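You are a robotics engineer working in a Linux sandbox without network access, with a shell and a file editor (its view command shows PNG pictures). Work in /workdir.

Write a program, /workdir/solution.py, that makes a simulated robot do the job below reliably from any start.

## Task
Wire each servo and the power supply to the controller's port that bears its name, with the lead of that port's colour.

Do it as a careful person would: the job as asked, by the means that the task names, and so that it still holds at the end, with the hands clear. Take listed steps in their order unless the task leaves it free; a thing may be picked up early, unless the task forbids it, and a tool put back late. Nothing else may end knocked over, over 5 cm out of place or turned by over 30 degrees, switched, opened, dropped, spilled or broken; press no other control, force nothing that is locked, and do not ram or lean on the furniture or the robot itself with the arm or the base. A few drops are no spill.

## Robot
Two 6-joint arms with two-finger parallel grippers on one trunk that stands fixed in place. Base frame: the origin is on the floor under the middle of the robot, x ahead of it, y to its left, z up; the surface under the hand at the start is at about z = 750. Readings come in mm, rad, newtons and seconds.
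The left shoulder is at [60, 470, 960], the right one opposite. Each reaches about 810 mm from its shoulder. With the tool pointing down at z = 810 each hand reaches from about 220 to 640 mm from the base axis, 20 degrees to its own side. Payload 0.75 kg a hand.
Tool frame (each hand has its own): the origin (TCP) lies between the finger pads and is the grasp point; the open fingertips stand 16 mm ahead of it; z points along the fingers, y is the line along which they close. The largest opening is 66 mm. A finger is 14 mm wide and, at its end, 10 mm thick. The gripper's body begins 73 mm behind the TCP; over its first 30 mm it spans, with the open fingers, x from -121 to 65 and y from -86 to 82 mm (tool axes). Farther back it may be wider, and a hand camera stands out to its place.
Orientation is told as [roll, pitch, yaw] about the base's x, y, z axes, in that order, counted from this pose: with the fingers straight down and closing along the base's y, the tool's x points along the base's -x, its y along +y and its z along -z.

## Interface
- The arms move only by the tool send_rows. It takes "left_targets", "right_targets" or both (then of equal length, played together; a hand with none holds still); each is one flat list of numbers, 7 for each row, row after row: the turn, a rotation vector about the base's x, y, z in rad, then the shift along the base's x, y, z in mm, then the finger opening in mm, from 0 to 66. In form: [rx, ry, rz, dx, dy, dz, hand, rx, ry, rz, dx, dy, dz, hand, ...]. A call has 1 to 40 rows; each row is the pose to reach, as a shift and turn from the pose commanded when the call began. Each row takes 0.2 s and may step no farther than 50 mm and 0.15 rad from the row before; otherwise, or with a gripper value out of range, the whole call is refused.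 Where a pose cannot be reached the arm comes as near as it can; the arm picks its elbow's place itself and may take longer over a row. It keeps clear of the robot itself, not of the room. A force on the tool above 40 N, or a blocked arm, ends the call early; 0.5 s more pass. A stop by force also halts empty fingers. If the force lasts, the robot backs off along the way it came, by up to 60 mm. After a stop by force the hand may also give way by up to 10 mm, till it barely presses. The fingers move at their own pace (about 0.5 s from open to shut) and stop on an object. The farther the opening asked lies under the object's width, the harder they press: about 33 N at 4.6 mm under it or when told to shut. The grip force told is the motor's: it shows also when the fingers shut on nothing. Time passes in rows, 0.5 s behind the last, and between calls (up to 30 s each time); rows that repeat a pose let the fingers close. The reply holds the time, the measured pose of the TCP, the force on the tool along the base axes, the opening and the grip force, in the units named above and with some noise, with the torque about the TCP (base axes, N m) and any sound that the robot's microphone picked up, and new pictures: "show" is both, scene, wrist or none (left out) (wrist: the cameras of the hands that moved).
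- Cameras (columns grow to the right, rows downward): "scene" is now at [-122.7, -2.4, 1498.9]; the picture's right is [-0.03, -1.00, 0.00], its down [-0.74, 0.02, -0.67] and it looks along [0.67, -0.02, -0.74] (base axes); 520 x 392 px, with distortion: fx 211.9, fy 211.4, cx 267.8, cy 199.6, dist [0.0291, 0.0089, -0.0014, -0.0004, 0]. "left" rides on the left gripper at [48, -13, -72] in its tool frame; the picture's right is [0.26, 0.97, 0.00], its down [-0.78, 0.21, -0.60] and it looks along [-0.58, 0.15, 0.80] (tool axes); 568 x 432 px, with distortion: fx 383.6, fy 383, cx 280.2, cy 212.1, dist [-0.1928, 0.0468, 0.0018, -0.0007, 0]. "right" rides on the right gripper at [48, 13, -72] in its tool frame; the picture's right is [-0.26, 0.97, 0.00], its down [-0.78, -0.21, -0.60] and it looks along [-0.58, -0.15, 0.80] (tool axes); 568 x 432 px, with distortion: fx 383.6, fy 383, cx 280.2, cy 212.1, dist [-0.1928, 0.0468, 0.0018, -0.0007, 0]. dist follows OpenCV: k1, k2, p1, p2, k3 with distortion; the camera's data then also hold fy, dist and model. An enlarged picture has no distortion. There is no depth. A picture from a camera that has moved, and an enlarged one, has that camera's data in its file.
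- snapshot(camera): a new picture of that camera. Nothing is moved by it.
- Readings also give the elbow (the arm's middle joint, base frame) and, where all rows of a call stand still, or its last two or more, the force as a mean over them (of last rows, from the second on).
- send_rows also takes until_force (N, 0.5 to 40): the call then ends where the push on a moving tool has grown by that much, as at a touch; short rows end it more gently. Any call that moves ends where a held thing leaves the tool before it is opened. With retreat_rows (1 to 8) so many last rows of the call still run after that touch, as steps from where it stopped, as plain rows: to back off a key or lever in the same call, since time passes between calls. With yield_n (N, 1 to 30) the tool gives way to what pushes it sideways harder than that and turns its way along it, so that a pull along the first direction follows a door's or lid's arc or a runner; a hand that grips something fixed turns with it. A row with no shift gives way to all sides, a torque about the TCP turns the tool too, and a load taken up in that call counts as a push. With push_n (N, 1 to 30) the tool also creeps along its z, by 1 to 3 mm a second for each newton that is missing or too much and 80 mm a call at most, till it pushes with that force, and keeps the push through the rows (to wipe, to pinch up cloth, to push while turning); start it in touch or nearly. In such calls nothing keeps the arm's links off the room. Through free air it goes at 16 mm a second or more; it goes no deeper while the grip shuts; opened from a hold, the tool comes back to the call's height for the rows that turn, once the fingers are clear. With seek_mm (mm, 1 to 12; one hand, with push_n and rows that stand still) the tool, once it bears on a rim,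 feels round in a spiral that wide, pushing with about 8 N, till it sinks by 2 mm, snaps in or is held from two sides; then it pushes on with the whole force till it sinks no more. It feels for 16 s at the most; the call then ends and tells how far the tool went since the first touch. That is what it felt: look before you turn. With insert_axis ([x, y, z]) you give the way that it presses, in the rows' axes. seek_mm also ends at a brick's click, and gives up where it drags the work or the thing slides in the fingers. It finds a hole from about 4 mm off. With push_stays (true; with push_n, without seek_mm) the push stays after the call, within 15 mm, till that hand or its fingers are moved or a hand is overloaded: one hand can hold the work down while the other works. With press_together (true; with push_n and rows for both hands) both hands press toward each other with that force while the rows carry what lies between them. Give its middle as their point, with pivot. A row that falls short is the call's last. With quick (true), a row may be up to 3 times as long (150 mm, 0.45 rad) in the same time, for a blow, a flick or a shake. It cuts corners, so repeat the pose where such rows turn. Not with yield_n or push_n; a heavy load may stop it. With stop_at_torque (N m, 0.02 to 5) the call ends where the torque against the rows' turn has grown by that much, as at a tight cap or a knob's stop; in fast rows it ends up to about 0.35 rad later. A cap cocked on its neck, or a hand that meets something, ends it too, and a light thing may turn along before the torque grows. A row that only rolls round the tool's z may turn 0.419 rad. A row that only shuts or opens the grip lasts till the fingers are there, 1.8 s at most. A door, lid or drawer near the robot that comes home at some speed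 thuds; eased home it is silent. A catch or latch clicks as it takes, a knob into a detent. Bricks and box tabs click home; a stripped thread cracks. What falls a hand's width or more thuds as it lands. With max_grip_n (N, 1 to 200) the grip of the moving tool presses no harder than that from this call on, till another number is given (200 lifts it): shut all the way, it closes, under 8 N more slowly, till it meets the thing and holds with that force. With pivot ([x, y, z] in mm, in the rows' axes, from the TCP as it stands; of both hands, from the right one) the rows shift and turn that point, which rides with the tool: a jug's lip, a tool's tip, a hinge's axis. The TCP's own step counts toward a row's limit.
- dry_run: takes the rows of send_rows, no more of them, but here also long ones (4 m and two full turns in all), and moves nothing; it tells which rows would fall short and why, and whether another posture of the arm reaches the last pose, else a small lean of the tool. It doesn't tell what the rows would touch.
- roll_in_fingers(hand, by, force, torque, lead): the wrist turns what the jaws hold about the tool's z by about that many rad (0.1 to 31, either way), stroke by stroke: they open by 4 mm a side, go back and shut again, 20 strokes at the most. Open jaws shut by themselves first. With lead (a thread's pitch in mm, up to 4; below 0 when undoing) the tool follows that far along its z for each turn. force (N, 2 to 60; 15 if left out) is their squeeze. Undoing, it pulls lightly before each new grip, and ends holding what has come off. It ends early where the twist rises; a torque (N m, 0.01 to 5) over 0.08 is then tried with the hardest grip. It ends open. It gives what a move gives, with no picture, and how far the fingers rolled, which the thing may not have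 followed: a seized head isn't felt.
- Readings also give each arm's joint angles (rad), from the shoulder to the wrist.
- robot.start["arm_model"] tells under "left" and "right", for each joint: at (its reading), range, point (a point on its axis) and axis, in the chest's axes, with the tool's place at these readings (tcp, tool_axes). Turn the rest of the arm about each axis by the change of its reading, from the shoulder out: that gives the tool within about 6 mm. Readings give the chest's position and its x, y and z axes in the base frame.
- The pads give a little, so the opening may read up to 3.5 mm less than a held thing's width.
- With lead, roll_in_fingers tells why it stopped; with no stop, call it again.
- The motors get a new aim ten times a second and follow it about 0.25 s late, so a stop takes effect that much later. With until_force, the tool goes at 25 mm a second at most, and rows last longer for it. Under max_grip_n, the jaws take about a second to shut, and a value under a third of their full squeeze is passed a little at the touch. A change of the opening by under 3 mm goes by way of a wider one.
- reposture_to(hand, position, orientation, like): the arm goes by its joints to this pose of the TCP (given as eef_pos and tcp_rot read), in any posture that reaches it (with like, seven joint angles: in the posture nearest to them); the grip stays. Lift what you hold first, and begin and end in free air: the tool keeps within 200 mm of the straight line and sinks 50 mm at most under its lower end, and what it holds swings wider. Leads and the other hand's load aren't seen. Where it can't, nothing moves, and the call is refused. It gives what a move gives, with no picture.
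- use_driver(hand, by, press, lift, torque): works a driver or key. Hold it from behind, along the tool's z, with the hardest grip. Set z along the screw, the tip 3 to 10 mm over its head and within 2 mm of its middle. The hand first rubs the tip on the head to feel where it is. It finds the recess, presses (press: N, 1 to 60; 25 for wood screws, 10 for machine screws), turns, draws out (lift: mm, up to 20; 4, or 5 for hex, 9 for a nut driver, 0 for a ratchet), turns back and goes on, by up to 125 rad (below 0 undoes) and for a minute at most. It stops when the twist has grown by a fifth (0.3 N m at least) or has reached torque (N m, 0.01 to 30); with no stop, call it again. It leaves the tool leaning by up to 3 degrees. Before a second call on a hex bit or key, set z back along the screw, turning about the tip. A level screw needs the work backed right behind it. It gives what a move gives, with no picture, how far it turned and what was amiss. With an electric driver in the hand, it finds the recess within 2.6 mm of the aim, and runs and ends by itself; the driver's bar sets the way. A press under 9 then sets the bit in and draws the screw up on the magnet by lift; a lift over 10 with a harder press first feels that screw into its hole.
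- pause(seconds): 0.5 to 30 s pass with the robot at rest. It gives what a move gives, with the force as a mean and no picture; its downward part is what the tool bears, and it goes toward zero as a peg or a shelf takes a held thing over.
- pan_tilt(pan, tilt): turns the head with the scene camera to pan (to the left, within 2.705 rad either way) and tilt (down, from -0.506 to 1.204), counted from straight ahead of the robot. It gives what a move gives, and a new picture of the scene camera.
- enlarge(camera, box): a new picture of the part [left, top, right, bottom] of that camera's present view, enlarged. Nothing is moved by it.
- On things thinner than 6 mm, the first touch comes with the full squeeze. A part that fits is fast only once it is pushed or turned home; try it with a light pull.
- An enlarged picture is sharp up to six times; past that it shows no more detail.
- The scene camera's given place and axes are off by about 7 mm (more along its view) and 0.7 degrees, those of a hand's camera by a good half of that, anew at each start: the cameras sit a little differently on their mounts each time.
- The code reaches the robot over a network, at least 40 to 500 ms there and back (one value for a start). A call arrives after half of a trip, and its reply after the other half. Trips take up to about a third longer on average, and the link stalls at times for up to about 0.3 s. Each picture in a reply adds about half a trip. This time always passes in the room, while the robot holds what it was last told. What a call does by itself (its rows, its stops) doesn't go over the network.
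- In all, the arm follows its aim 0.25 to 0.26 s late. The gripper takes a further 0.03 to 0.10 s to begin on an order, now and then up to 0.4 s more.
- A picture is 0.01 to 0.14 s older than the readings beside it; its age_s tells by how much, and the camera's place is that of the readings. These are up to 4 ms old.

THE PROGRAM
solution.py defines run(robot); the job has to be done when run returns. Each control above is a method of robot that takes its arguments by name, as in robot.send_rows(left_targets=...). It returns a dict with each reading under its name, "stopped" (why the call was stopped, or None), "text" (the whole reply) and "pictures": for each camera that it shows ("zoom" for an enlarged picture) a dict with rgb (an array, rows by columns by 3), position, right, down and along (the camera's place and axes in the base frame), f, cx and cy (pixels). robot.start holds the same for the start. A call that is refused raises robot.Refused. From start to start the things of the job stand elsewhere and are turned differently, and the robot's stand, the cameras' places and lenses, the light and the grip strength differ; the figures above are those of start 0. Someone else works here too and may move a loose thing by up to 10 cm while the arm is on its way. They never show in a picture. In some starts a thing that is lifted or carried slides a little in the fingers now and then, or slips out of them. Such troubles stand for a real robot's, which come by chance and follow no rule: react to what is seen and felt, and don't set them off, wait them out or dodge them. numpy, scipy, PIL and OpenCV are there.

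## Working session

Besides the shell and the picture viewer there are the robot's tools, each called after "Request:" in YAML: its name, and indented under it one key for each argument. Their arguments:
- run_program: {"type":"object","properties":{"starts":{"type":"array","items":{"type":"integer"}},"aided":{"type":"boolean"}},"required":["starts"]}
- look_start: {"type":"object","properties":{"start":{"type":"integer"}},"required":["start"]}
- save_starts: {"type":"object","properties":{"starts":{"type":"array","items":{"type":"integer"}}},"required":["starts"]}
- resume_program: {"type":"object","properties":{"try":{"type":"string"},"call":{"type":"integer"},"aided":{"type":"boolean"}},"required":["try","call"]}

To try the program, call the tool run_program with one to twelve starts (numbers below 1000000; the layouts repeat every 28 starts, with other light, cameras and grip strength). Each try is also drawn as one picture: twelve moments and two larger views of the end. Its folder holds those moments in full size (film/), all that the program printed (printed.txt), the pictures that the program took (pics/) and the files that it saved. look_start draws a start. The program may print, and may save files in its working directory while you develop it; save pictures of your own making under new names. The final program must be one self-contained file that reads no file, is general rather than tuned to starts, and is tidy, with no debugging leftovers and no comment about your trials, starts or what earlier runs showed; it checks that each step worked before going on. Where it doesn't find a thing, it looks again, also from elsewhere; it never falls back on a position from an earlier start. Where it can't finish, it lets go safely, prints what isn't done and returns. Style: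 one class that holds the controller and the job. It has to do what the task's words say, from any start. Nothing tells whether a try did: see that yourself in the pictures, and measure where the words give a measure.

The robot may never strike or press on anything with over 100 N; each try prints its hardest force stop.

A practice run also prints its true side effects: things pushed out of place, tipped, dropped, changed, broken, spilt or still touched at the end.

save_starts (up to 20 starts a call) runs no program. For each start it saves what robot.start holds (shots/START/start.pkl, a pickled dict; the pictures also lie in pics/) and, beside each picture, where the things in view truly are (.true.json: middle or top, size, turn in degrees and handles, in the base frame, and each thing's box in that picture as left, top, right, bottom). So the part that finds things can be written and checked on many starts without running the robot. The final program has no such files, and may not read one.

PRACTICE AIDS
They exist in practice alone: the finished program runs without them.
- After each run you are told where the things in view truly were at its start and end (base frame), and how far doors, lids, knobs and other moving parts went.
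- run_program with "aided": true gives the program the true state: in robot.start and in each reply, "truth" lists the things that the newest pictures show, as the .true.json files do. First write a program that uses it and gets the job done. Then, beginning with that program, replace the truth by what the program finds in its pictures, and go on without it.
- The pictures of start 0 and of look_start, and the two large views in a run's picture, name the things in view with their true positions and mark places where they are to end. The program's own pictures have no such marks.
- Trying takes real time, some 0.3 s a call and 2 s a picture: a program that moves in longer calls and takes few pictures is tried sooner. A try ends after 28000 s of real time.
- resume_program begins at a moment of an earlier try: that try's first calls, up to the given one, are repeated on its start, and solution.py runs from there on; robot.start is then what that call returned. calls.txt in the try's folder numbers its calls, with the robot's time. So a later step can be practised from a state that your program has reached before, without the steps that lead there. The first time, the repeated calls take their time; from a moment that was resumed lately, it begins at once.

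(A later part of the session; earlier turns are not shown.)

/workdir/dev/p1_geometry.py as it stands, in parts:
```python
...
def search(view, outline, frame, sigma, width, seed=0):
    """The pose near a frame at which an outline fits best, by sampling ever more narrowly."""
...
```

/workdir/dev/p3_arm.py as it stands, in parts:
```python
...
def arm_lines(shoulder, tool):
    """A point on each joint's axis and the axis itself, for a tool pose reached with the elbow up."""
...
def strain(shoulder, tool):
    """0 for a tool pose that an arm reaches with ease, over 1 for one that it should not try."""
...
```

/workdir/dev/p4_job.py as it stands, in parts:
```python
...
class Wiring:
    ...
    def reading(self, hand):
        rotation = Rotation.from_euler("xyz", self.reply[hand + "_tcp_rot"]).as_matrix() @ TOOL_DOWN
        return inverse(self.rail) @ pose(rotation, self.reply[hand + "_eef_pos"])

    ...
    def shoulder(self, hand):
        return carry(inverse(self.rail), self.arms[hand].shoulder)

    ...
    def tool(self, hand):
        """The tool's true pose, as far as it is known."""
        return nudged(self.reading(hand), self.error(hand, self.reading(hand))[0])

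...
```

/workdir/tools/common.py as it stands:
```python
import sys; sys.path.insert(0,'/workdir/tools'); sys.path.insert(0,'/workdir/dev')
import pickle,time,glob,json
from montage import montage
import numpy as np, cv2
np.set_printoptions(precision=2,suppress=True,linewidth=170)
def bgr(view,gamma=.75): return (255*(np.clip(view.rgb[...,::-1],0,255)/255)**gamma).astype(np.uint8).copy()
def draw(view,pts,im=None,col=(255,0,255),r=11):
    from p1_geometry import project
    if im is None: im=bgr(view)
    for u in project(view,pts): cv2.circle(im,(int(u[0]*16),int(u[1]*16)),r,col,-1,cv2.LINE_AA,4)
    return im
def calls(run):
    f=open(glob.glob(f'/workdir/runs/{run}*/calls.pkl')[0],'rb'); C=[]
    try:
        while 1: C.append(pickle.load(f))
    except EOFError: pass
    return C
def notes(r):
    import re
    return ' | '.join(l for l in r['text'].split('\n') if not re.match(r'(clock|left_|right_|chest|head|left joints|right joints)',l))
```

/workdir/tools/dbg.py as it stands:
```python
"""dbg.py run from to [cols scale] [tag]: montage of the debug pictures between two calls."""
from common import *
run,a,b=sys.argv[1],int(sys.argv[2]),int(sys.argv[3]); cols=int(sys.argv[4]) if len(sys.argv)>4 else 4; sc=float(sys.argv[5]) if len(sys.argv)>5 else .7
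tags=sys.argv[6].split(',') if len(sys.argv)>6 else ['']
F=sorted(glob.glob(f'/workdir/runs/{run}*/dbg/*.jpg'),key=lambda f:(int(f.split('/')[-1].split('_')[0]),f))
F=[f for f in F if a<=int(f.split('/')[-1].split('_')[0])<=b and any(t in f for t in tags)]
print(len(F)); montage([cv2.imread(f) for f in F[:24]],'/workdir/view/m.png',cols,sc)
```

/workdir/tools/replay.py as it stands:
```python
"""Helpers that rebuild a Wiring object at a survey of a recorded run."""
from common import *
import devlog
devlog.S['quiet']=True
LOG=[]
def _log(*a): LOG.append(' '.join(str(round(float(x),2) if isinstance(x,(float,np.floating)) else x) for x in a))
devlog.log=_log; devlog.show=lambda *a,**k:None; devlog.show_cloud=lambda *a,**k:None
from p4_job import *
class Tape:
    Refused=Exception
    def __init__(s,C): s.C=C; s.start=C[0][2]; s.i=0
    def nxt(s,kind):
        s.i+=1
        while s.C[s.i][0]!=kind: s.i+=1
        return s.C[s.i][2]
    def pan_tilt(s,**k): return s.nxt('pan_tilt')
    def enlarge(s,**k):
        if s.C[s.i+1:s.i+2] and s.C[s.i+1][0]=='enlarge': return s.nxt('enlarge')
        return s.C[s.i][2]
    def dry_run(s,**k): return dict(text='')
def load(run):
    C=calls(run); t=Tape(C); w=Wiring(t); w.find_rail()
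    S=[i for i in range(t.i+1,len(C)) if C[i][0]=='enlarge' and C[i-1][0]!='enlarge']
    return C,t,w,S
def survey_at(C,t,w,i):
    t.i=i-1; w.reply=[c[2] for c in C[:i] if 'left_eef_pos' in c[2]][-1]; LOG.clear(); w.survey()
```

```bash
cd /workdir && python3 - <<'E'
import re
def part(run,a,b,w=260,skip='dry:'):
    for l in open(f'runs/{run}/out.txt'):
        n=int(l[1:l.index(']')])
        if a<=n<=b and not (skip and re.search(skip,l)): print(l[:w].rstrip())
part('018_start4200',553,562,330); print(); part('018_start4214',443,470,330,'home|plug |held'); part('018_start4214',540,546,330,'home|plug |held'); print(); part('018_start4201',88,130,200,'home|dry')
E
grep -h "dry:" runs/018_start4201/out.txt | head -3; grep -h "dry:" runs/018_start4200/out.txt | head -2; python3 - <<'E'
import pickle,numpy as np
st=pickle.load(open('/workdir/shots/0/start.pkl','rb')); print(st['arm_model']['left']['range'])
E
```

```text
[553]   closed 14.9 before [-1.   1.5 13. ] [-0.4 33.3  0.1]
[554]    go left [-119.8  351.7   42.9] n 0 miss [-0.  -0.3  0.2  0.8  0.5  1.8] F [1.3, -1.3, -5.4]
[556]   held [-1.4  0.  12.1] [-0.4 32.1  0.2] 46 0.98 at [-121.3  343.4   31.9] w 14.9
[557]    go left [-120.5  351.2   87.4] n 0 miss [0.1 0.2 0.  0.5 0.1 0.7] F [-0.7, -0.8, -4.4]
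[558]    NOTE: left hand out of reach, approached as far as the arm can: row 10 (row 10: the arm can't take that pose from this posture; short by 10.0 mm and 0.105 rad) [-2.3, 3.2, 1.9]
[558]    go left [-74.2 207.9  87.5] n 0 miss [ -0.3   1.2  38.6  17.3 -60.9  -3.8] F [-2.3, 3.2, 1.9]
[558] TROUBLE the hand did not get where it was sent
[559]    go left [-93.8 269.6  89.1] n 0 miss [-0.1  0.1  0.3 -0.3  0.1 -0. ] F [-3.7, 2.0, 0.9]

[443]   closed 14.8 before [-2.5  0.1 16.7] [-9.7 32.8 -0.1]
[444]    go left [-87.4 251.   43.5] n 0 miss [ 0.1 -0.2  0.2 -2.2  0.7  4. ] F [3.8, -1.1, -4.6]
[447]    go left [-85.3 250.4  88.2] n 0 miss [-0.3 -0.8  0.   4.  -1.3  1.1] F [-0.3, -0.7, -4.8]
[448]    NOTE: left hand out of reach, approached as far as the arm can: row 8 (row 8: the arm can't take that pose from this posture; short by 10.0 mm and 0.105 rad) [-2.3, 1.1, 0.8]
[448]    go left [-77.2 101.4  88.3] n 0 miss [ -4.5   0.6  44.4  10.2 -75.   -0.8] F [-2.3, 1.1, 0.8]
[448] TROUBLE the hand did not get where it was sent
[449]    go left [-77.5 187.3  93. ] n 0 miss [ 0.1 -0.1 -0.7  0.3  0.6  0.5] F [-2.3, 2.7, 0.4]
[450]   lay down at [ -85.  -100.     8.5] [  0.    0.  -11.7] tool [-95.4 -98.   18.8] 1.9
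[451]    NOTE: left hand out of reach, approached as far as the arm can: row 2 (row 2: the arm can't take that pose from this posture; short by 15.0 mm and 0.105 rad) [-3.0, 2.4, 0.3]
[451]    go left [-95.4  89.1  88.3] n 0 miss [ -3.6   0.6  30.8  -7.5 -84.5  -1.5] F [-3.0, 2.4, 0.3]
[451] TROUBLE in recover the hand did not get where it was sent
[454]    NOTE: left hand out of reach, approached as far as the arm can: row 3 (row 3: joint 6 at its end (1 is at the shoulder); short by 9.0 mm and 0.017 rad) [4.2, -2.3, -3.9]
[456]    NOTE: left hand out of reach, approached as far as the arm can: row 2 (row 2: joint 6 at its end (1 is at the shoulder); short by 21.0 mm and 0.035 rad) [3.1, -3.6, -2.7]
[465]    dry: left hand would fall short: row 1, 2 (row 1: joint 6 at its end (1 is at the shoulder); short by 43.0 mm and 0.646 rad; another posture of the arm reaches the last pose)
[466]    dry: left hand would fall short: row 1, 2 (row 1: joint 6 at its end (1 is at the shoulder); short by 27.0 mm and 0.646 rad; another posture of the arm reaches the last pose)
[467]    dry: left hand would fall short: row 1, 2 (row 1: joint 6 at its end (1 is at the shoulder); short by 40.0 mm and 1.012 rad; another posture of the arm reaches the last pose)
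[468]    dry: left hand would fall short: row 1, 2 (row 1: joint 6 at its end (1 is at the shoulder); short by 41.0 mm and 0.82 rad; another posture of the arm reaches the last pose)
[469]    dry: left hand would fall short: row 1, 2 (row 1: joint 6 at its end (1 is at the shoulder); short by 24.0 mm and 0.716 rad; another posture of the arm reaches the last pose)
[470]    dry: left hand would fall short: row 1, 2 (row 1: joint 6 at its end (1 is at the shoulder); short by 48.0 mm and 0.646 rad; another posture of the arm reaches the last pose)
[540]    dry: left hand would fall short: row 1, 2 (row 1: joint 6 at its end (1 is at the shoulder); short by 66.0 mm and 0.611 rad; another posture of the arm reaches the last pose)
[541]    dry: left hand would fall short: row 1, 2 (row 1: joint 6 at its end (1 is at the shoulder); short by 63.0 mm and 0.611 rad; another posture of the arm reaches the last pose)
[542]    option drag_cable green [-78.3 155.7] left (0, 0, 50, 'pinch') 5.17
[542] STEP drag_cable left green [-88.  200.    2.2] -> -175.2 (0, 0, 50, 'pinch') 5.17 [-55.   -0.7   0. ] t 760.4
[543]    go left [-88. 200. 145.] n 0 miss [-1.9  1.1  0.2 -0.1 -4.  -1.8] F [-4.0, 2.4, 0.1]
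[544]    NOTE: left hand out of reach, approached as far as the arm can: row 4 (row 4: joint 4 at its end (1 is at the shoulder); short by 13.0 mm and 0.052 rad) [0.4, -0.4, 2.3]
[544]    go left [-88.  200.   73.6] n 0 miss [ -1.7   1.5  -0.1  -3.   -2.7 -46.8] F [0.4, -0.4, 2.3]
[544] TROUBLE the hand did not get where it was sent

[89]   plug yellow [-124.4  311.6    6.4] [ 0.1 -0.4 96.3] 3.2 0.97
[89]   plug yellow [-116.2 -159.2    6.5] [ -0.   -0.2 -88.5] 3.16 1.0
[89]   plug green [-104.5  217.2    6.4] [  0.2  -0.5 -96.3] 3.03 0.86
[89]   plug blue [ -65.2 -144.8    6.4] [ -0.2   0.  -94.6] 3.03 1.0
[89]   plug blue [-169.9  269.5    6.5] [  0.1   0.2 161.3] 3.03 0.86
[89]   plug red [-49.7 352.2   6.4] [ 0.7  0.6 92.2] 2.99 0.97
[89]   plug red [ -47.9 -116.7    6.4] [  0.1   1.  -99.2] 2.97 0.94
[89]   plug green [-117.   687.7    6.2] [-0.1  0.4 90.1] 2.8 1.0
[90]    option move_plug blue [-169.9  269.5] left (0, 0, 30, 0, False) 4.61
[91]    option move_plug red [-49.7 352.2] left (-12, 0, 0, 1, False) 4.75
[91] STEP move_plug left blue [-169.9  269.5    6.5] -> 165.6 (0, 0, 30, 0, False) 4.61  t 148.4
[92]    go left [-169.9  269.5  145. ] n 0 miss [  1.8  -1.8  -0.2   5.3  -5.  -11.6] F [-4.2, 2.6, 1.0]
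[93]    go left [-169.9  269.5   77.3] n 0 miss [ 0.3  0.5  0.5 -3.9  2.4 -2.9] F [1.4, -0.6, 3.3]
[95]   see blue [-172.1  269.6    7.3] [  0.6   1.7 159.8] 78 1.0
[96]    option move_plug blue [-172.1  269.6] left (0, 0, 30, 0, False) 4.62
[97]    go left [-172.1  269.6   78.1] n 0 miss [-0.2 -0.1 -0.4  0.3 -0.2  2.7] F [2.6, -1.0, 0.5]
[97] DO move_plug left blue [-172.1  269.6    7.3] -> 165.6 (0, 0, 30, 0, False) 4.62
[99]    run_up left [-172.1  269.6   35.1] gain 1 miss [-0.1  0.1  0.1 -0.  -0.5  0. ] F [0.3, 0.0, 2.0]
[101]   see blue [-171.9  269.8    7.4] [  0.    1.7 159.8] 75 1.0
[102]    go left [-171.9  269.8   20.2] n 0 miss [0.  0.1 0.1 0.1 0.  0.1] F [1.0, -0.7, 2.2]
[103]   closed 14.8 before [ 0.1 -0.  12.7] [  0.    1.6 -29.9]
[105]    go left [-172.4  270.    49.6] n 1 miss [-0.  -0.4 -0.1  0.1  0.1 -0.6] F [2.3, -0.8, -4.3]
[107]   held [ 2.1 -0.  12.5] [-0.   1.1 -0.5] 50 1.0 at [-170.3  270.2   37.9] w 14.8
[108]    dry: left hand would fall short: row 1, 2 (row 1: joint 6 at its end (1 is at the shoulder); short by 442.0 mm and 1.326 rad; another posture of the arm reaches the last pose)
[109]    dry: left hand would fall short: row 1, 2 (row 1: joint 6 at its end (1 is at the shoulder); short by 436.0 mm and 1.1 rad; another posture of the arm reaches the last pose)
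[110]    dry: left hand would fall short: row 1, 2 (row 1: joint 6 at its end (1 is at the shoulder); short by 427.0 mm and 0.855 rad; another posture of the arm reaches the last pose)
[252]    dry: right hand would fall short: row 1, 2 (row 1: the arm would meet the other arm; short by 120.0 mm and 0.454 rad; no clear posture reaches the last pose from here)
[253]    dry: right hand would fall short: row 1, 2 (row 1: the arm would meet the other arm; short by 154.0 mm and 0.541 rad; no clear posture reaches the last pose from here)
[[-3.05433, 3.05433], [-1.81514, 1.22173], [0.0, 0.0], [0.03491, 3.10669], [-3.05433, 3.05433], [-1.8326, 2.19911], [-3.05433, 3.05433]]
```

```bash
cd /workdir/tools && cat > t25.py <<'E'
from replay import *
def model(sh,tool):
    _,across,_,forearm,hinge,fingers=arm_lines(sh,tool)[1]
    bend=np.arccos(forearm@fingers); twist=np.arctan2(np.cross(across,hinge)@forearm,across@hinge)
    roll=np.arctan2(-hinge@tool[:3,0],hinge@tool[:3,1])
    return np.array([twist,bend,roll])
for run,idx in (('018_start4200',[538,545,553,554,557,558,559,560,562,564]),('018_start4214',[434,443,447,448,449,451,454,456,458])):
    C,t,w,S=load(run)
    for i in idx:
        r=C[i][2]
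        if 'left_eef_pos' not in r: continue
        w.reply=r; T=w.reading('left'); j=[v for k,v in r.items() if 'left' in k and 'joint' in k][0]
        print(i,np.array(r['left_eef_pos']).round(),np.array(j),'model',model(w.shoulder('left'),T),'strain %.2f'%strain(w.shoulder('left'),T))
E
python3 t25.py; python3 - <<'E'
import pickle,numpy as np
np.set_printoptions(precision=2,suppress=True)
st=pickle.load(open('/workdir/shots/0/start.pkl','rb')); m=st['arm_model']['left']
for k,v in m.items(): print(k,np.array(v).tolist() if k!='range' else '')
E
```

```text
538 [311. 377. 819.] [-0.1  0.2  0.   2.5  0.9  0.8 -2.4] model [-0.9  0.8 -2.4] strain 0.00
553 [306. 346. 769.] [ 0.1  0.4  0.   2.5  1.2  0.7 -2.6] model [-1.1  0.7 -2.6] strain 0.00
554 [307. 361. 792.] [-0.   0.3  0.   2.5  1.   0.7 -2.5] model [-1.   0.7 -2.5] strain 0.00
557 [306. 360. 839.] [-0.   0.1  0.   2.5  0.9  0.8 -2.3] model [-0.8  0.9 -2.3] strain 0.00
558 [333. 281. 841.] [ 0.6  0.   0.   2.6  1.2  0.  -1.3] model [-0.8  0.1 -0.9] strain 1.98
559 [334. 281. 841.] [ 0.6  0.   0.   2.6  1.2  0.  -1.3] model [-0.8  0.1 -0.9] strain 1.97
434 [328. 371. 819.] [-0.   0.1  0.   2.5  1.1  0.7 -2.5] model [-1.   0.7 -2.5] strain 0.00
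443 [338. 334. 771.] [ 0.1  0.4  0.   2.5  1.4  0.6 -2.8] model [-1.4  0.6 -2.8] strain 0.65
447 [329. 354. 837.] [ 0.   0.1  0.   2.5  1.   0.7 -2.4] model [-1.   0.7 -2.3] strain 0.00
448 [347. 285. 844.] [ 0.6  0.   0.   2.5  2.1  0.  -2.4] model [-1.6  0.  -1.9] strain 2.02
449 [346. 284. 843.] [ 0.6  0.   0.   2.5  2.1  0.  -2.4] model [-1.6  0.  -1.8] strain 2.05
451 [346. 281. 844.] [ 0.6  0.   0.   2.5  2.1  0.  -2.3] model [-1.   0.  -1.2] strain 2.10
454 [336. 294. 869.] [ 0.6 -0.1  0.   2.6  2.9 -0.1 -3.1] model [0.2 0.1 0. ] strain 1.72
456 [322. 298. 892.] [ 0.6 -0.2  0.   2.6  2.9 -0.2 -3.1] model [0.2 0.3 0. ] strain 1.33
at [0.88837, 0.18832, 0.0, 1.41948, 0.0014, 1.54915, 0.88471]
range 
point [[60.0, 470.0, -48.0], [60.0, 470.0, 0.0], [60.0, 470.0, 0.0], [132.3, 381.0, 283.6], [258.3, 225.9, 276.2], [321.4, 148.3, 272.5], [320.2, 149.5, 167.7]]
axis [[0.0, 0.0, -1.0], [0.7761, 0.6306, 0.0], [0.0, 0.0, 0.0], [0.7761, 0.6306, 0.0], [-0.6302, 0.7756, 0.037], [0.7761, 0.6307, -0.0014], [0.0108, -0.011, 0.9999]]
slides [False, False, False, False, False, False, False]
tcp [319.3, 150.5, 72.7]
tool_axes [[-0.9999, 0.0029, 0.01], [0.003, 0.9999, 0.0109], [-0.01, 0.011, -0.9999]]
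```

```bash
cd /workdir && python3 tools/sum.py 018_start4208 018_start4221 | cut -c1-170 | awk 'NR<=14 || (NR>=28 && NR<46)'; cd tools; python3 dbg.py 018_start4208 0 480 2 0.5 survey; cp ../view/m.png ../view/m2.png; python3 dbg.py 018_start4221 0 560 2 0.5 survey
```

```text
== 018_start4208 Not done: the blue lead at its port, the yellow lead at its port, the blue lead at its device, the yellow lead at its device steps 26 failed 3 short: [No
[58] move L r-46,270>275 (22,-8,0,1) 4.0 => move L (11,-8,0,1) 4.0 lay[-115. 905. 8.5] [ 2.6 0. 86.8]
[97] move L b-67,499>165 (11,0,0,1) 3.5 => move L (0,0,0,6) 4.1 lay[-70. 800. 8.5] [ 0. 0. 86.7]
[133] move L g-102,500>63 (22,0,0,1,hi) 4.0 => drag L (0,0,0,'pinch') 8.4[ 62.5 -90.5   0. ] [156]!! the hand did not get where it was sent [161]<heard: thud, thud, thud,
[170] move L g-101,500>63 (22,0,0,1,hi) 4.0 w=16.6 lay[-160. 695. 8.5] [180. 0. 89.8]
[218] move L g-125,231>-175 (11,0,0,1) 4.3 lay[-130. 20. 8.5] [ 0. 0. -39.9]
[256] move L g-153,471>63 (22,0,0,6) 3.8 => move L (-12,0,0,6) 4.5 lay[-145. 695. 8.5] [ 0. 0. 90.9]
[298] move L g-147,232>-175 (11,0,0,1) 5.3 lay[-160. 5. 8.5] [ 0. 0. -47.5]
[336] move L g-152,458>63 (22,0,0,6) 4.9 => drag L (0,0,0,'pinch') 5.2[ 54.4 -95.6   0. ] [357]<stopped in row 5 (left hand): the force on the tool passed its limit a> [3
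[372] move L g-140,457>63 (22,0,0,6) 3.7 => move L (-12,0,0,6) 4.1 lay[-145. 695. 8.5] [ 0. 0. 85.6]
[419] drag L g-157,277>-175 (0,0,0,'pinch') 6.0[49.7 23.6  0. ] w=2.5
[455] move L g-109,254>-175 (11,0,0,1) 7.2 lay[-130. 5. 8.5] [ 0. 0. -35.3]
[491] conn R g-132,1>-175 (18,0,15,0) 0.6 snap
[549] move L r-182,648>275 (33,0,0,1) 3.4 => move L (22,0,0,1) 3.4 lay[-115. 905. 8.5] [-0.1 0. 88.2] [571]<heard: thud> [572]<heard: thud>
== 018_start4221 Not done: the blue lead at its port, the blue lead at its device steps 26 failed 0 short: [None, -0.1, -0.0, 0.7, -0.2, None, 0.1, -0.0]
[58] move L b-143,265>165 (11,0,0,1) 3.2 lay[-160. 800. 8.5] [ 0. 0. 92.7]
[95] move L g-75,157>63 (11,0,-15,0) 3.7 lay[-115. 695. 8.5] [ 0. 0. 84.]
[134] move L r-28,239>275 (33,-8,-45,0,hi) 7.6 => move L (33,-8,-45,0) 7.1 lay[-70. 905. 8.5] [ 0.7 0. 80.4]
[176] drag R y-22,-45>-280 (30,0,50,'pinch') 8.6[-104.9   33.     0. ] w=3.2
[207] conn R y-60,-62>-280 (18,0,0,1) 0.3 snap
[255] conn R y-114,111>-21 (28,0,0,1) 0.3 snap
[308] move L g-125,230>-175 (11,0,0,1) 4.2 lay[-145. 20. 8.5] [ 0. 0. -46.6]
[341] conn R g-146,20>-175 (18,0,15,0) 0.8 snap
[388] move L b-168,654>165 (0,0,0,1) 3.5 => move L (22,0,0,1) 3.5 lay[-160. 800. 8.5] [ 0. 0. 86.1]
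[429] conn L g-105,237>63 (28,0,0,1) 0.8 [467]NOSNAP
[482] move L b-136,337>-63 (33,0,0,1) 4.4 => move L (0,0,0,1) 4.5 lay[-130. 110. 8.5] [0. 0. 5.9] [513]<heard: thud, thud>
[526] move L r-91,445>21 (22,0,0,1) 3.9 lay[-130. 95. 8.5] [-0. 0. -2.9]
[565] move L r-195,487>275 (22,0,0,1) 3.3 lay[-70. 905. 8.5] [-0.4 0. 87.9]
[601] move L r-97,443>21 (33,0,0,1) 6.0 lay[-130. -10. 8.5] [ -0.2 0. -29.1]
[645] move L r-160,420>275 (22,0,0,1) 3.1 lay[-70. 905. 8.5] [-0.2 0. 94.4]
[681] drag L r-84,489>21 (0,0,0,'pinch') 5.7[-16.9  30.6   0. ] w=2.7
[713] move L r-102,477>21 (22,0,0,1) 6.9 lay[-115. 20. 8.5] [ -0.4 0. -34.1]
11
12
```

View /workdir/view/m2.png

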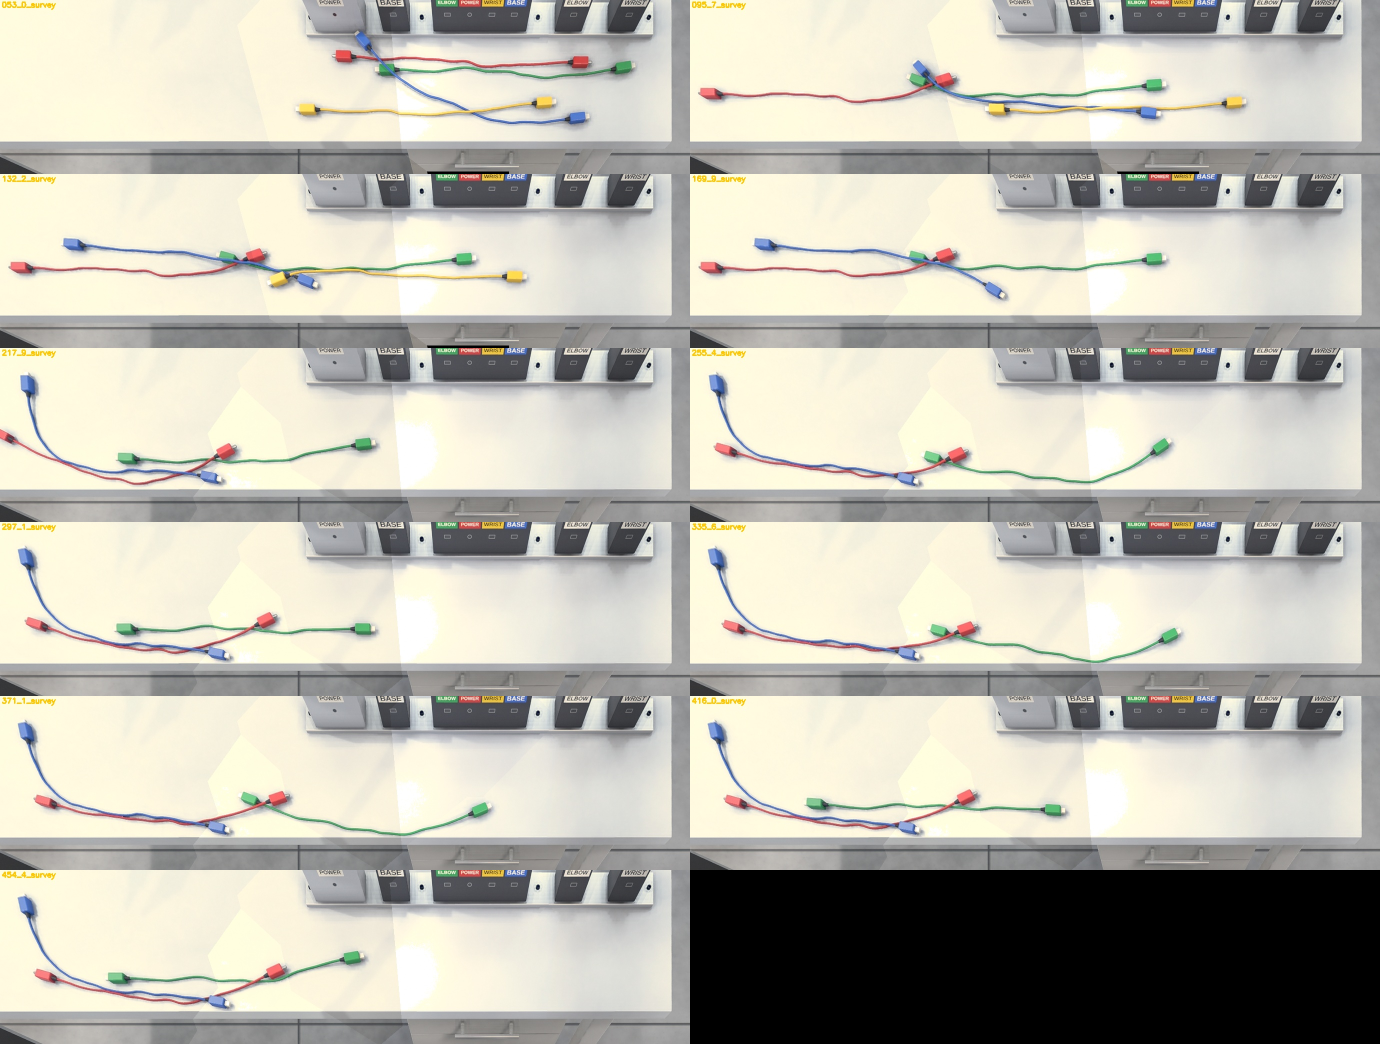

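View /workdir/view/m.png

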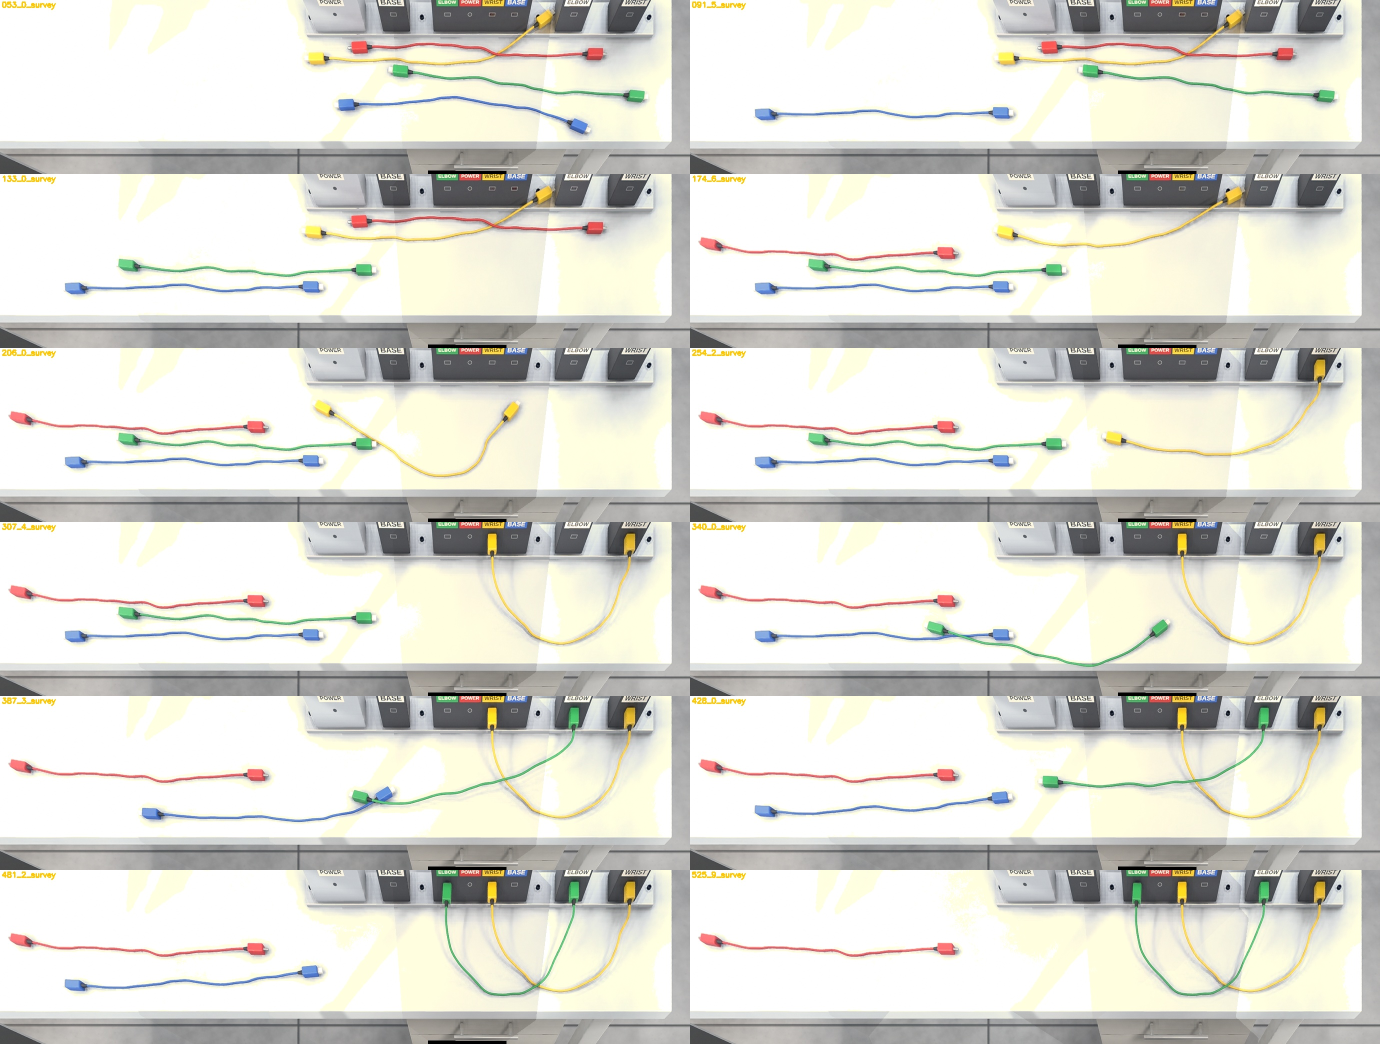

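```bash
cd /workdir && cat > tools/part.py <<'E'
"""part.py run from to [width] [skip regex]: lines of out.txt."""
import re,sys,glob
a,b=int(sys.argv[2]),int(sys.argv[3]); w=int(sys.argv[4]) if len(sys.argv)>4 else 170; skip=sys.argv[5] if len(sys.argv)>5 else 'dry:|home |  plug '
for l in open(glob.glob(f'/workdir/runs/{sys.argv[1]}*/out.txt')[0]):
    n=int(l[1:l.index(']')]) if l[0]=='[' and l[1].isdigit() else -1
    if a<=n<=b and not re.search(skip,l): print(re.sub(' +',' ',l)[:w].rstrip())
E
python3 tools/part.py 018_start4208 133 165; cd tools; python3 dbg.py 018_start4208 133 165 3 0.7 cloud,pinch,see
```

```text
[133] option move_plug green [-101.8 500.3] left (22, 0, 0, 1, True) 4.0
[133] STEP move_plug left green [-101.8 500.3 6.4] -> 63.0 (22, 0, 0, 1, True) 4.0 t 241.4
[134] go left [-109.2 474.6 145. ] n 0 miss [-1.2 -2.2 -0.4 4.5 -2.6 -8.3] F [-5.5, 2.0, -1.4]
[136] go left [-109.2 474.6 75.4] n 1 miss [-0.1 0.2 -0.3 -0.2 0.4 0.6] F [0.6, -0.1, 3.3]
[138] see green [-102.5 500.3 4.3] [ 1.1 1. 74.6] 56 0.72
[138] see green [-102.6 499.5 4.7] [ 1.1 -2.3 74.4] 56 0.72
[141] option drag_cable green [-102.5 500.3] left (0, 0, 0, 'pinch') 7.42
[143] go left [-121.2 425.2 145. ] n 0 miss [-0.1 0.2 -0.5 -0. 1.3 -1.5] F [-0.9, -0.3, -3.3]
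[145] go left [-121.2 425.2 73.6] n 1 miss [ 0.1 0.1 -0.2 -0.3 0. 0.1] F [2.0, -0.9, 3.0]
[147] see green [-102.8 501. 3.6] [ 2. -1.6 74.6] 58 0.74
[147] see green [-102.8 500.4 4.2] [ 0.9 -1.3 74.4] 58 0.74
[150] option drag_cable green [-102.8 501. ] left (0, 0, 0, 'pinch') 8.39
[152] go left [-121. 373. 145.] n 0 miss [-0.8 0.6 0.2 -1.3 -0.6 -6.2] F [-2.2, 0.2, -0.3]
[154] go left [-121. 373. 73.6] n 1 miss [ 0.2 0.2 -0. -0.2 0.3 0.5] F [0.7, -0.4, 2.3]
[154] DO drag_cable left green [-121. 373. 2.2] -> 63.0 (0, 0, 0, 'pinch') 8.39 [ 62.5 -90.5 0. ]
[155] run_up left [-121. 373. 29.6] gain 1 miss [-0. -0.1 0.1 0.7 -1.3 -0.4] F [1.4, -0.4, 2.1]
[156] go left [-121. 373. 15.6] n 0 miss [ 0.1 0.5 -0.1 -0.6 1.7 -9.5] F [-6.5, 2.2, 26.1]
[156] TROUBLE the hand did not get where it was sent
[161] NOTE: heard: thud, thud, thud, thud [-3.2, -4.8, -2.3]
6
```

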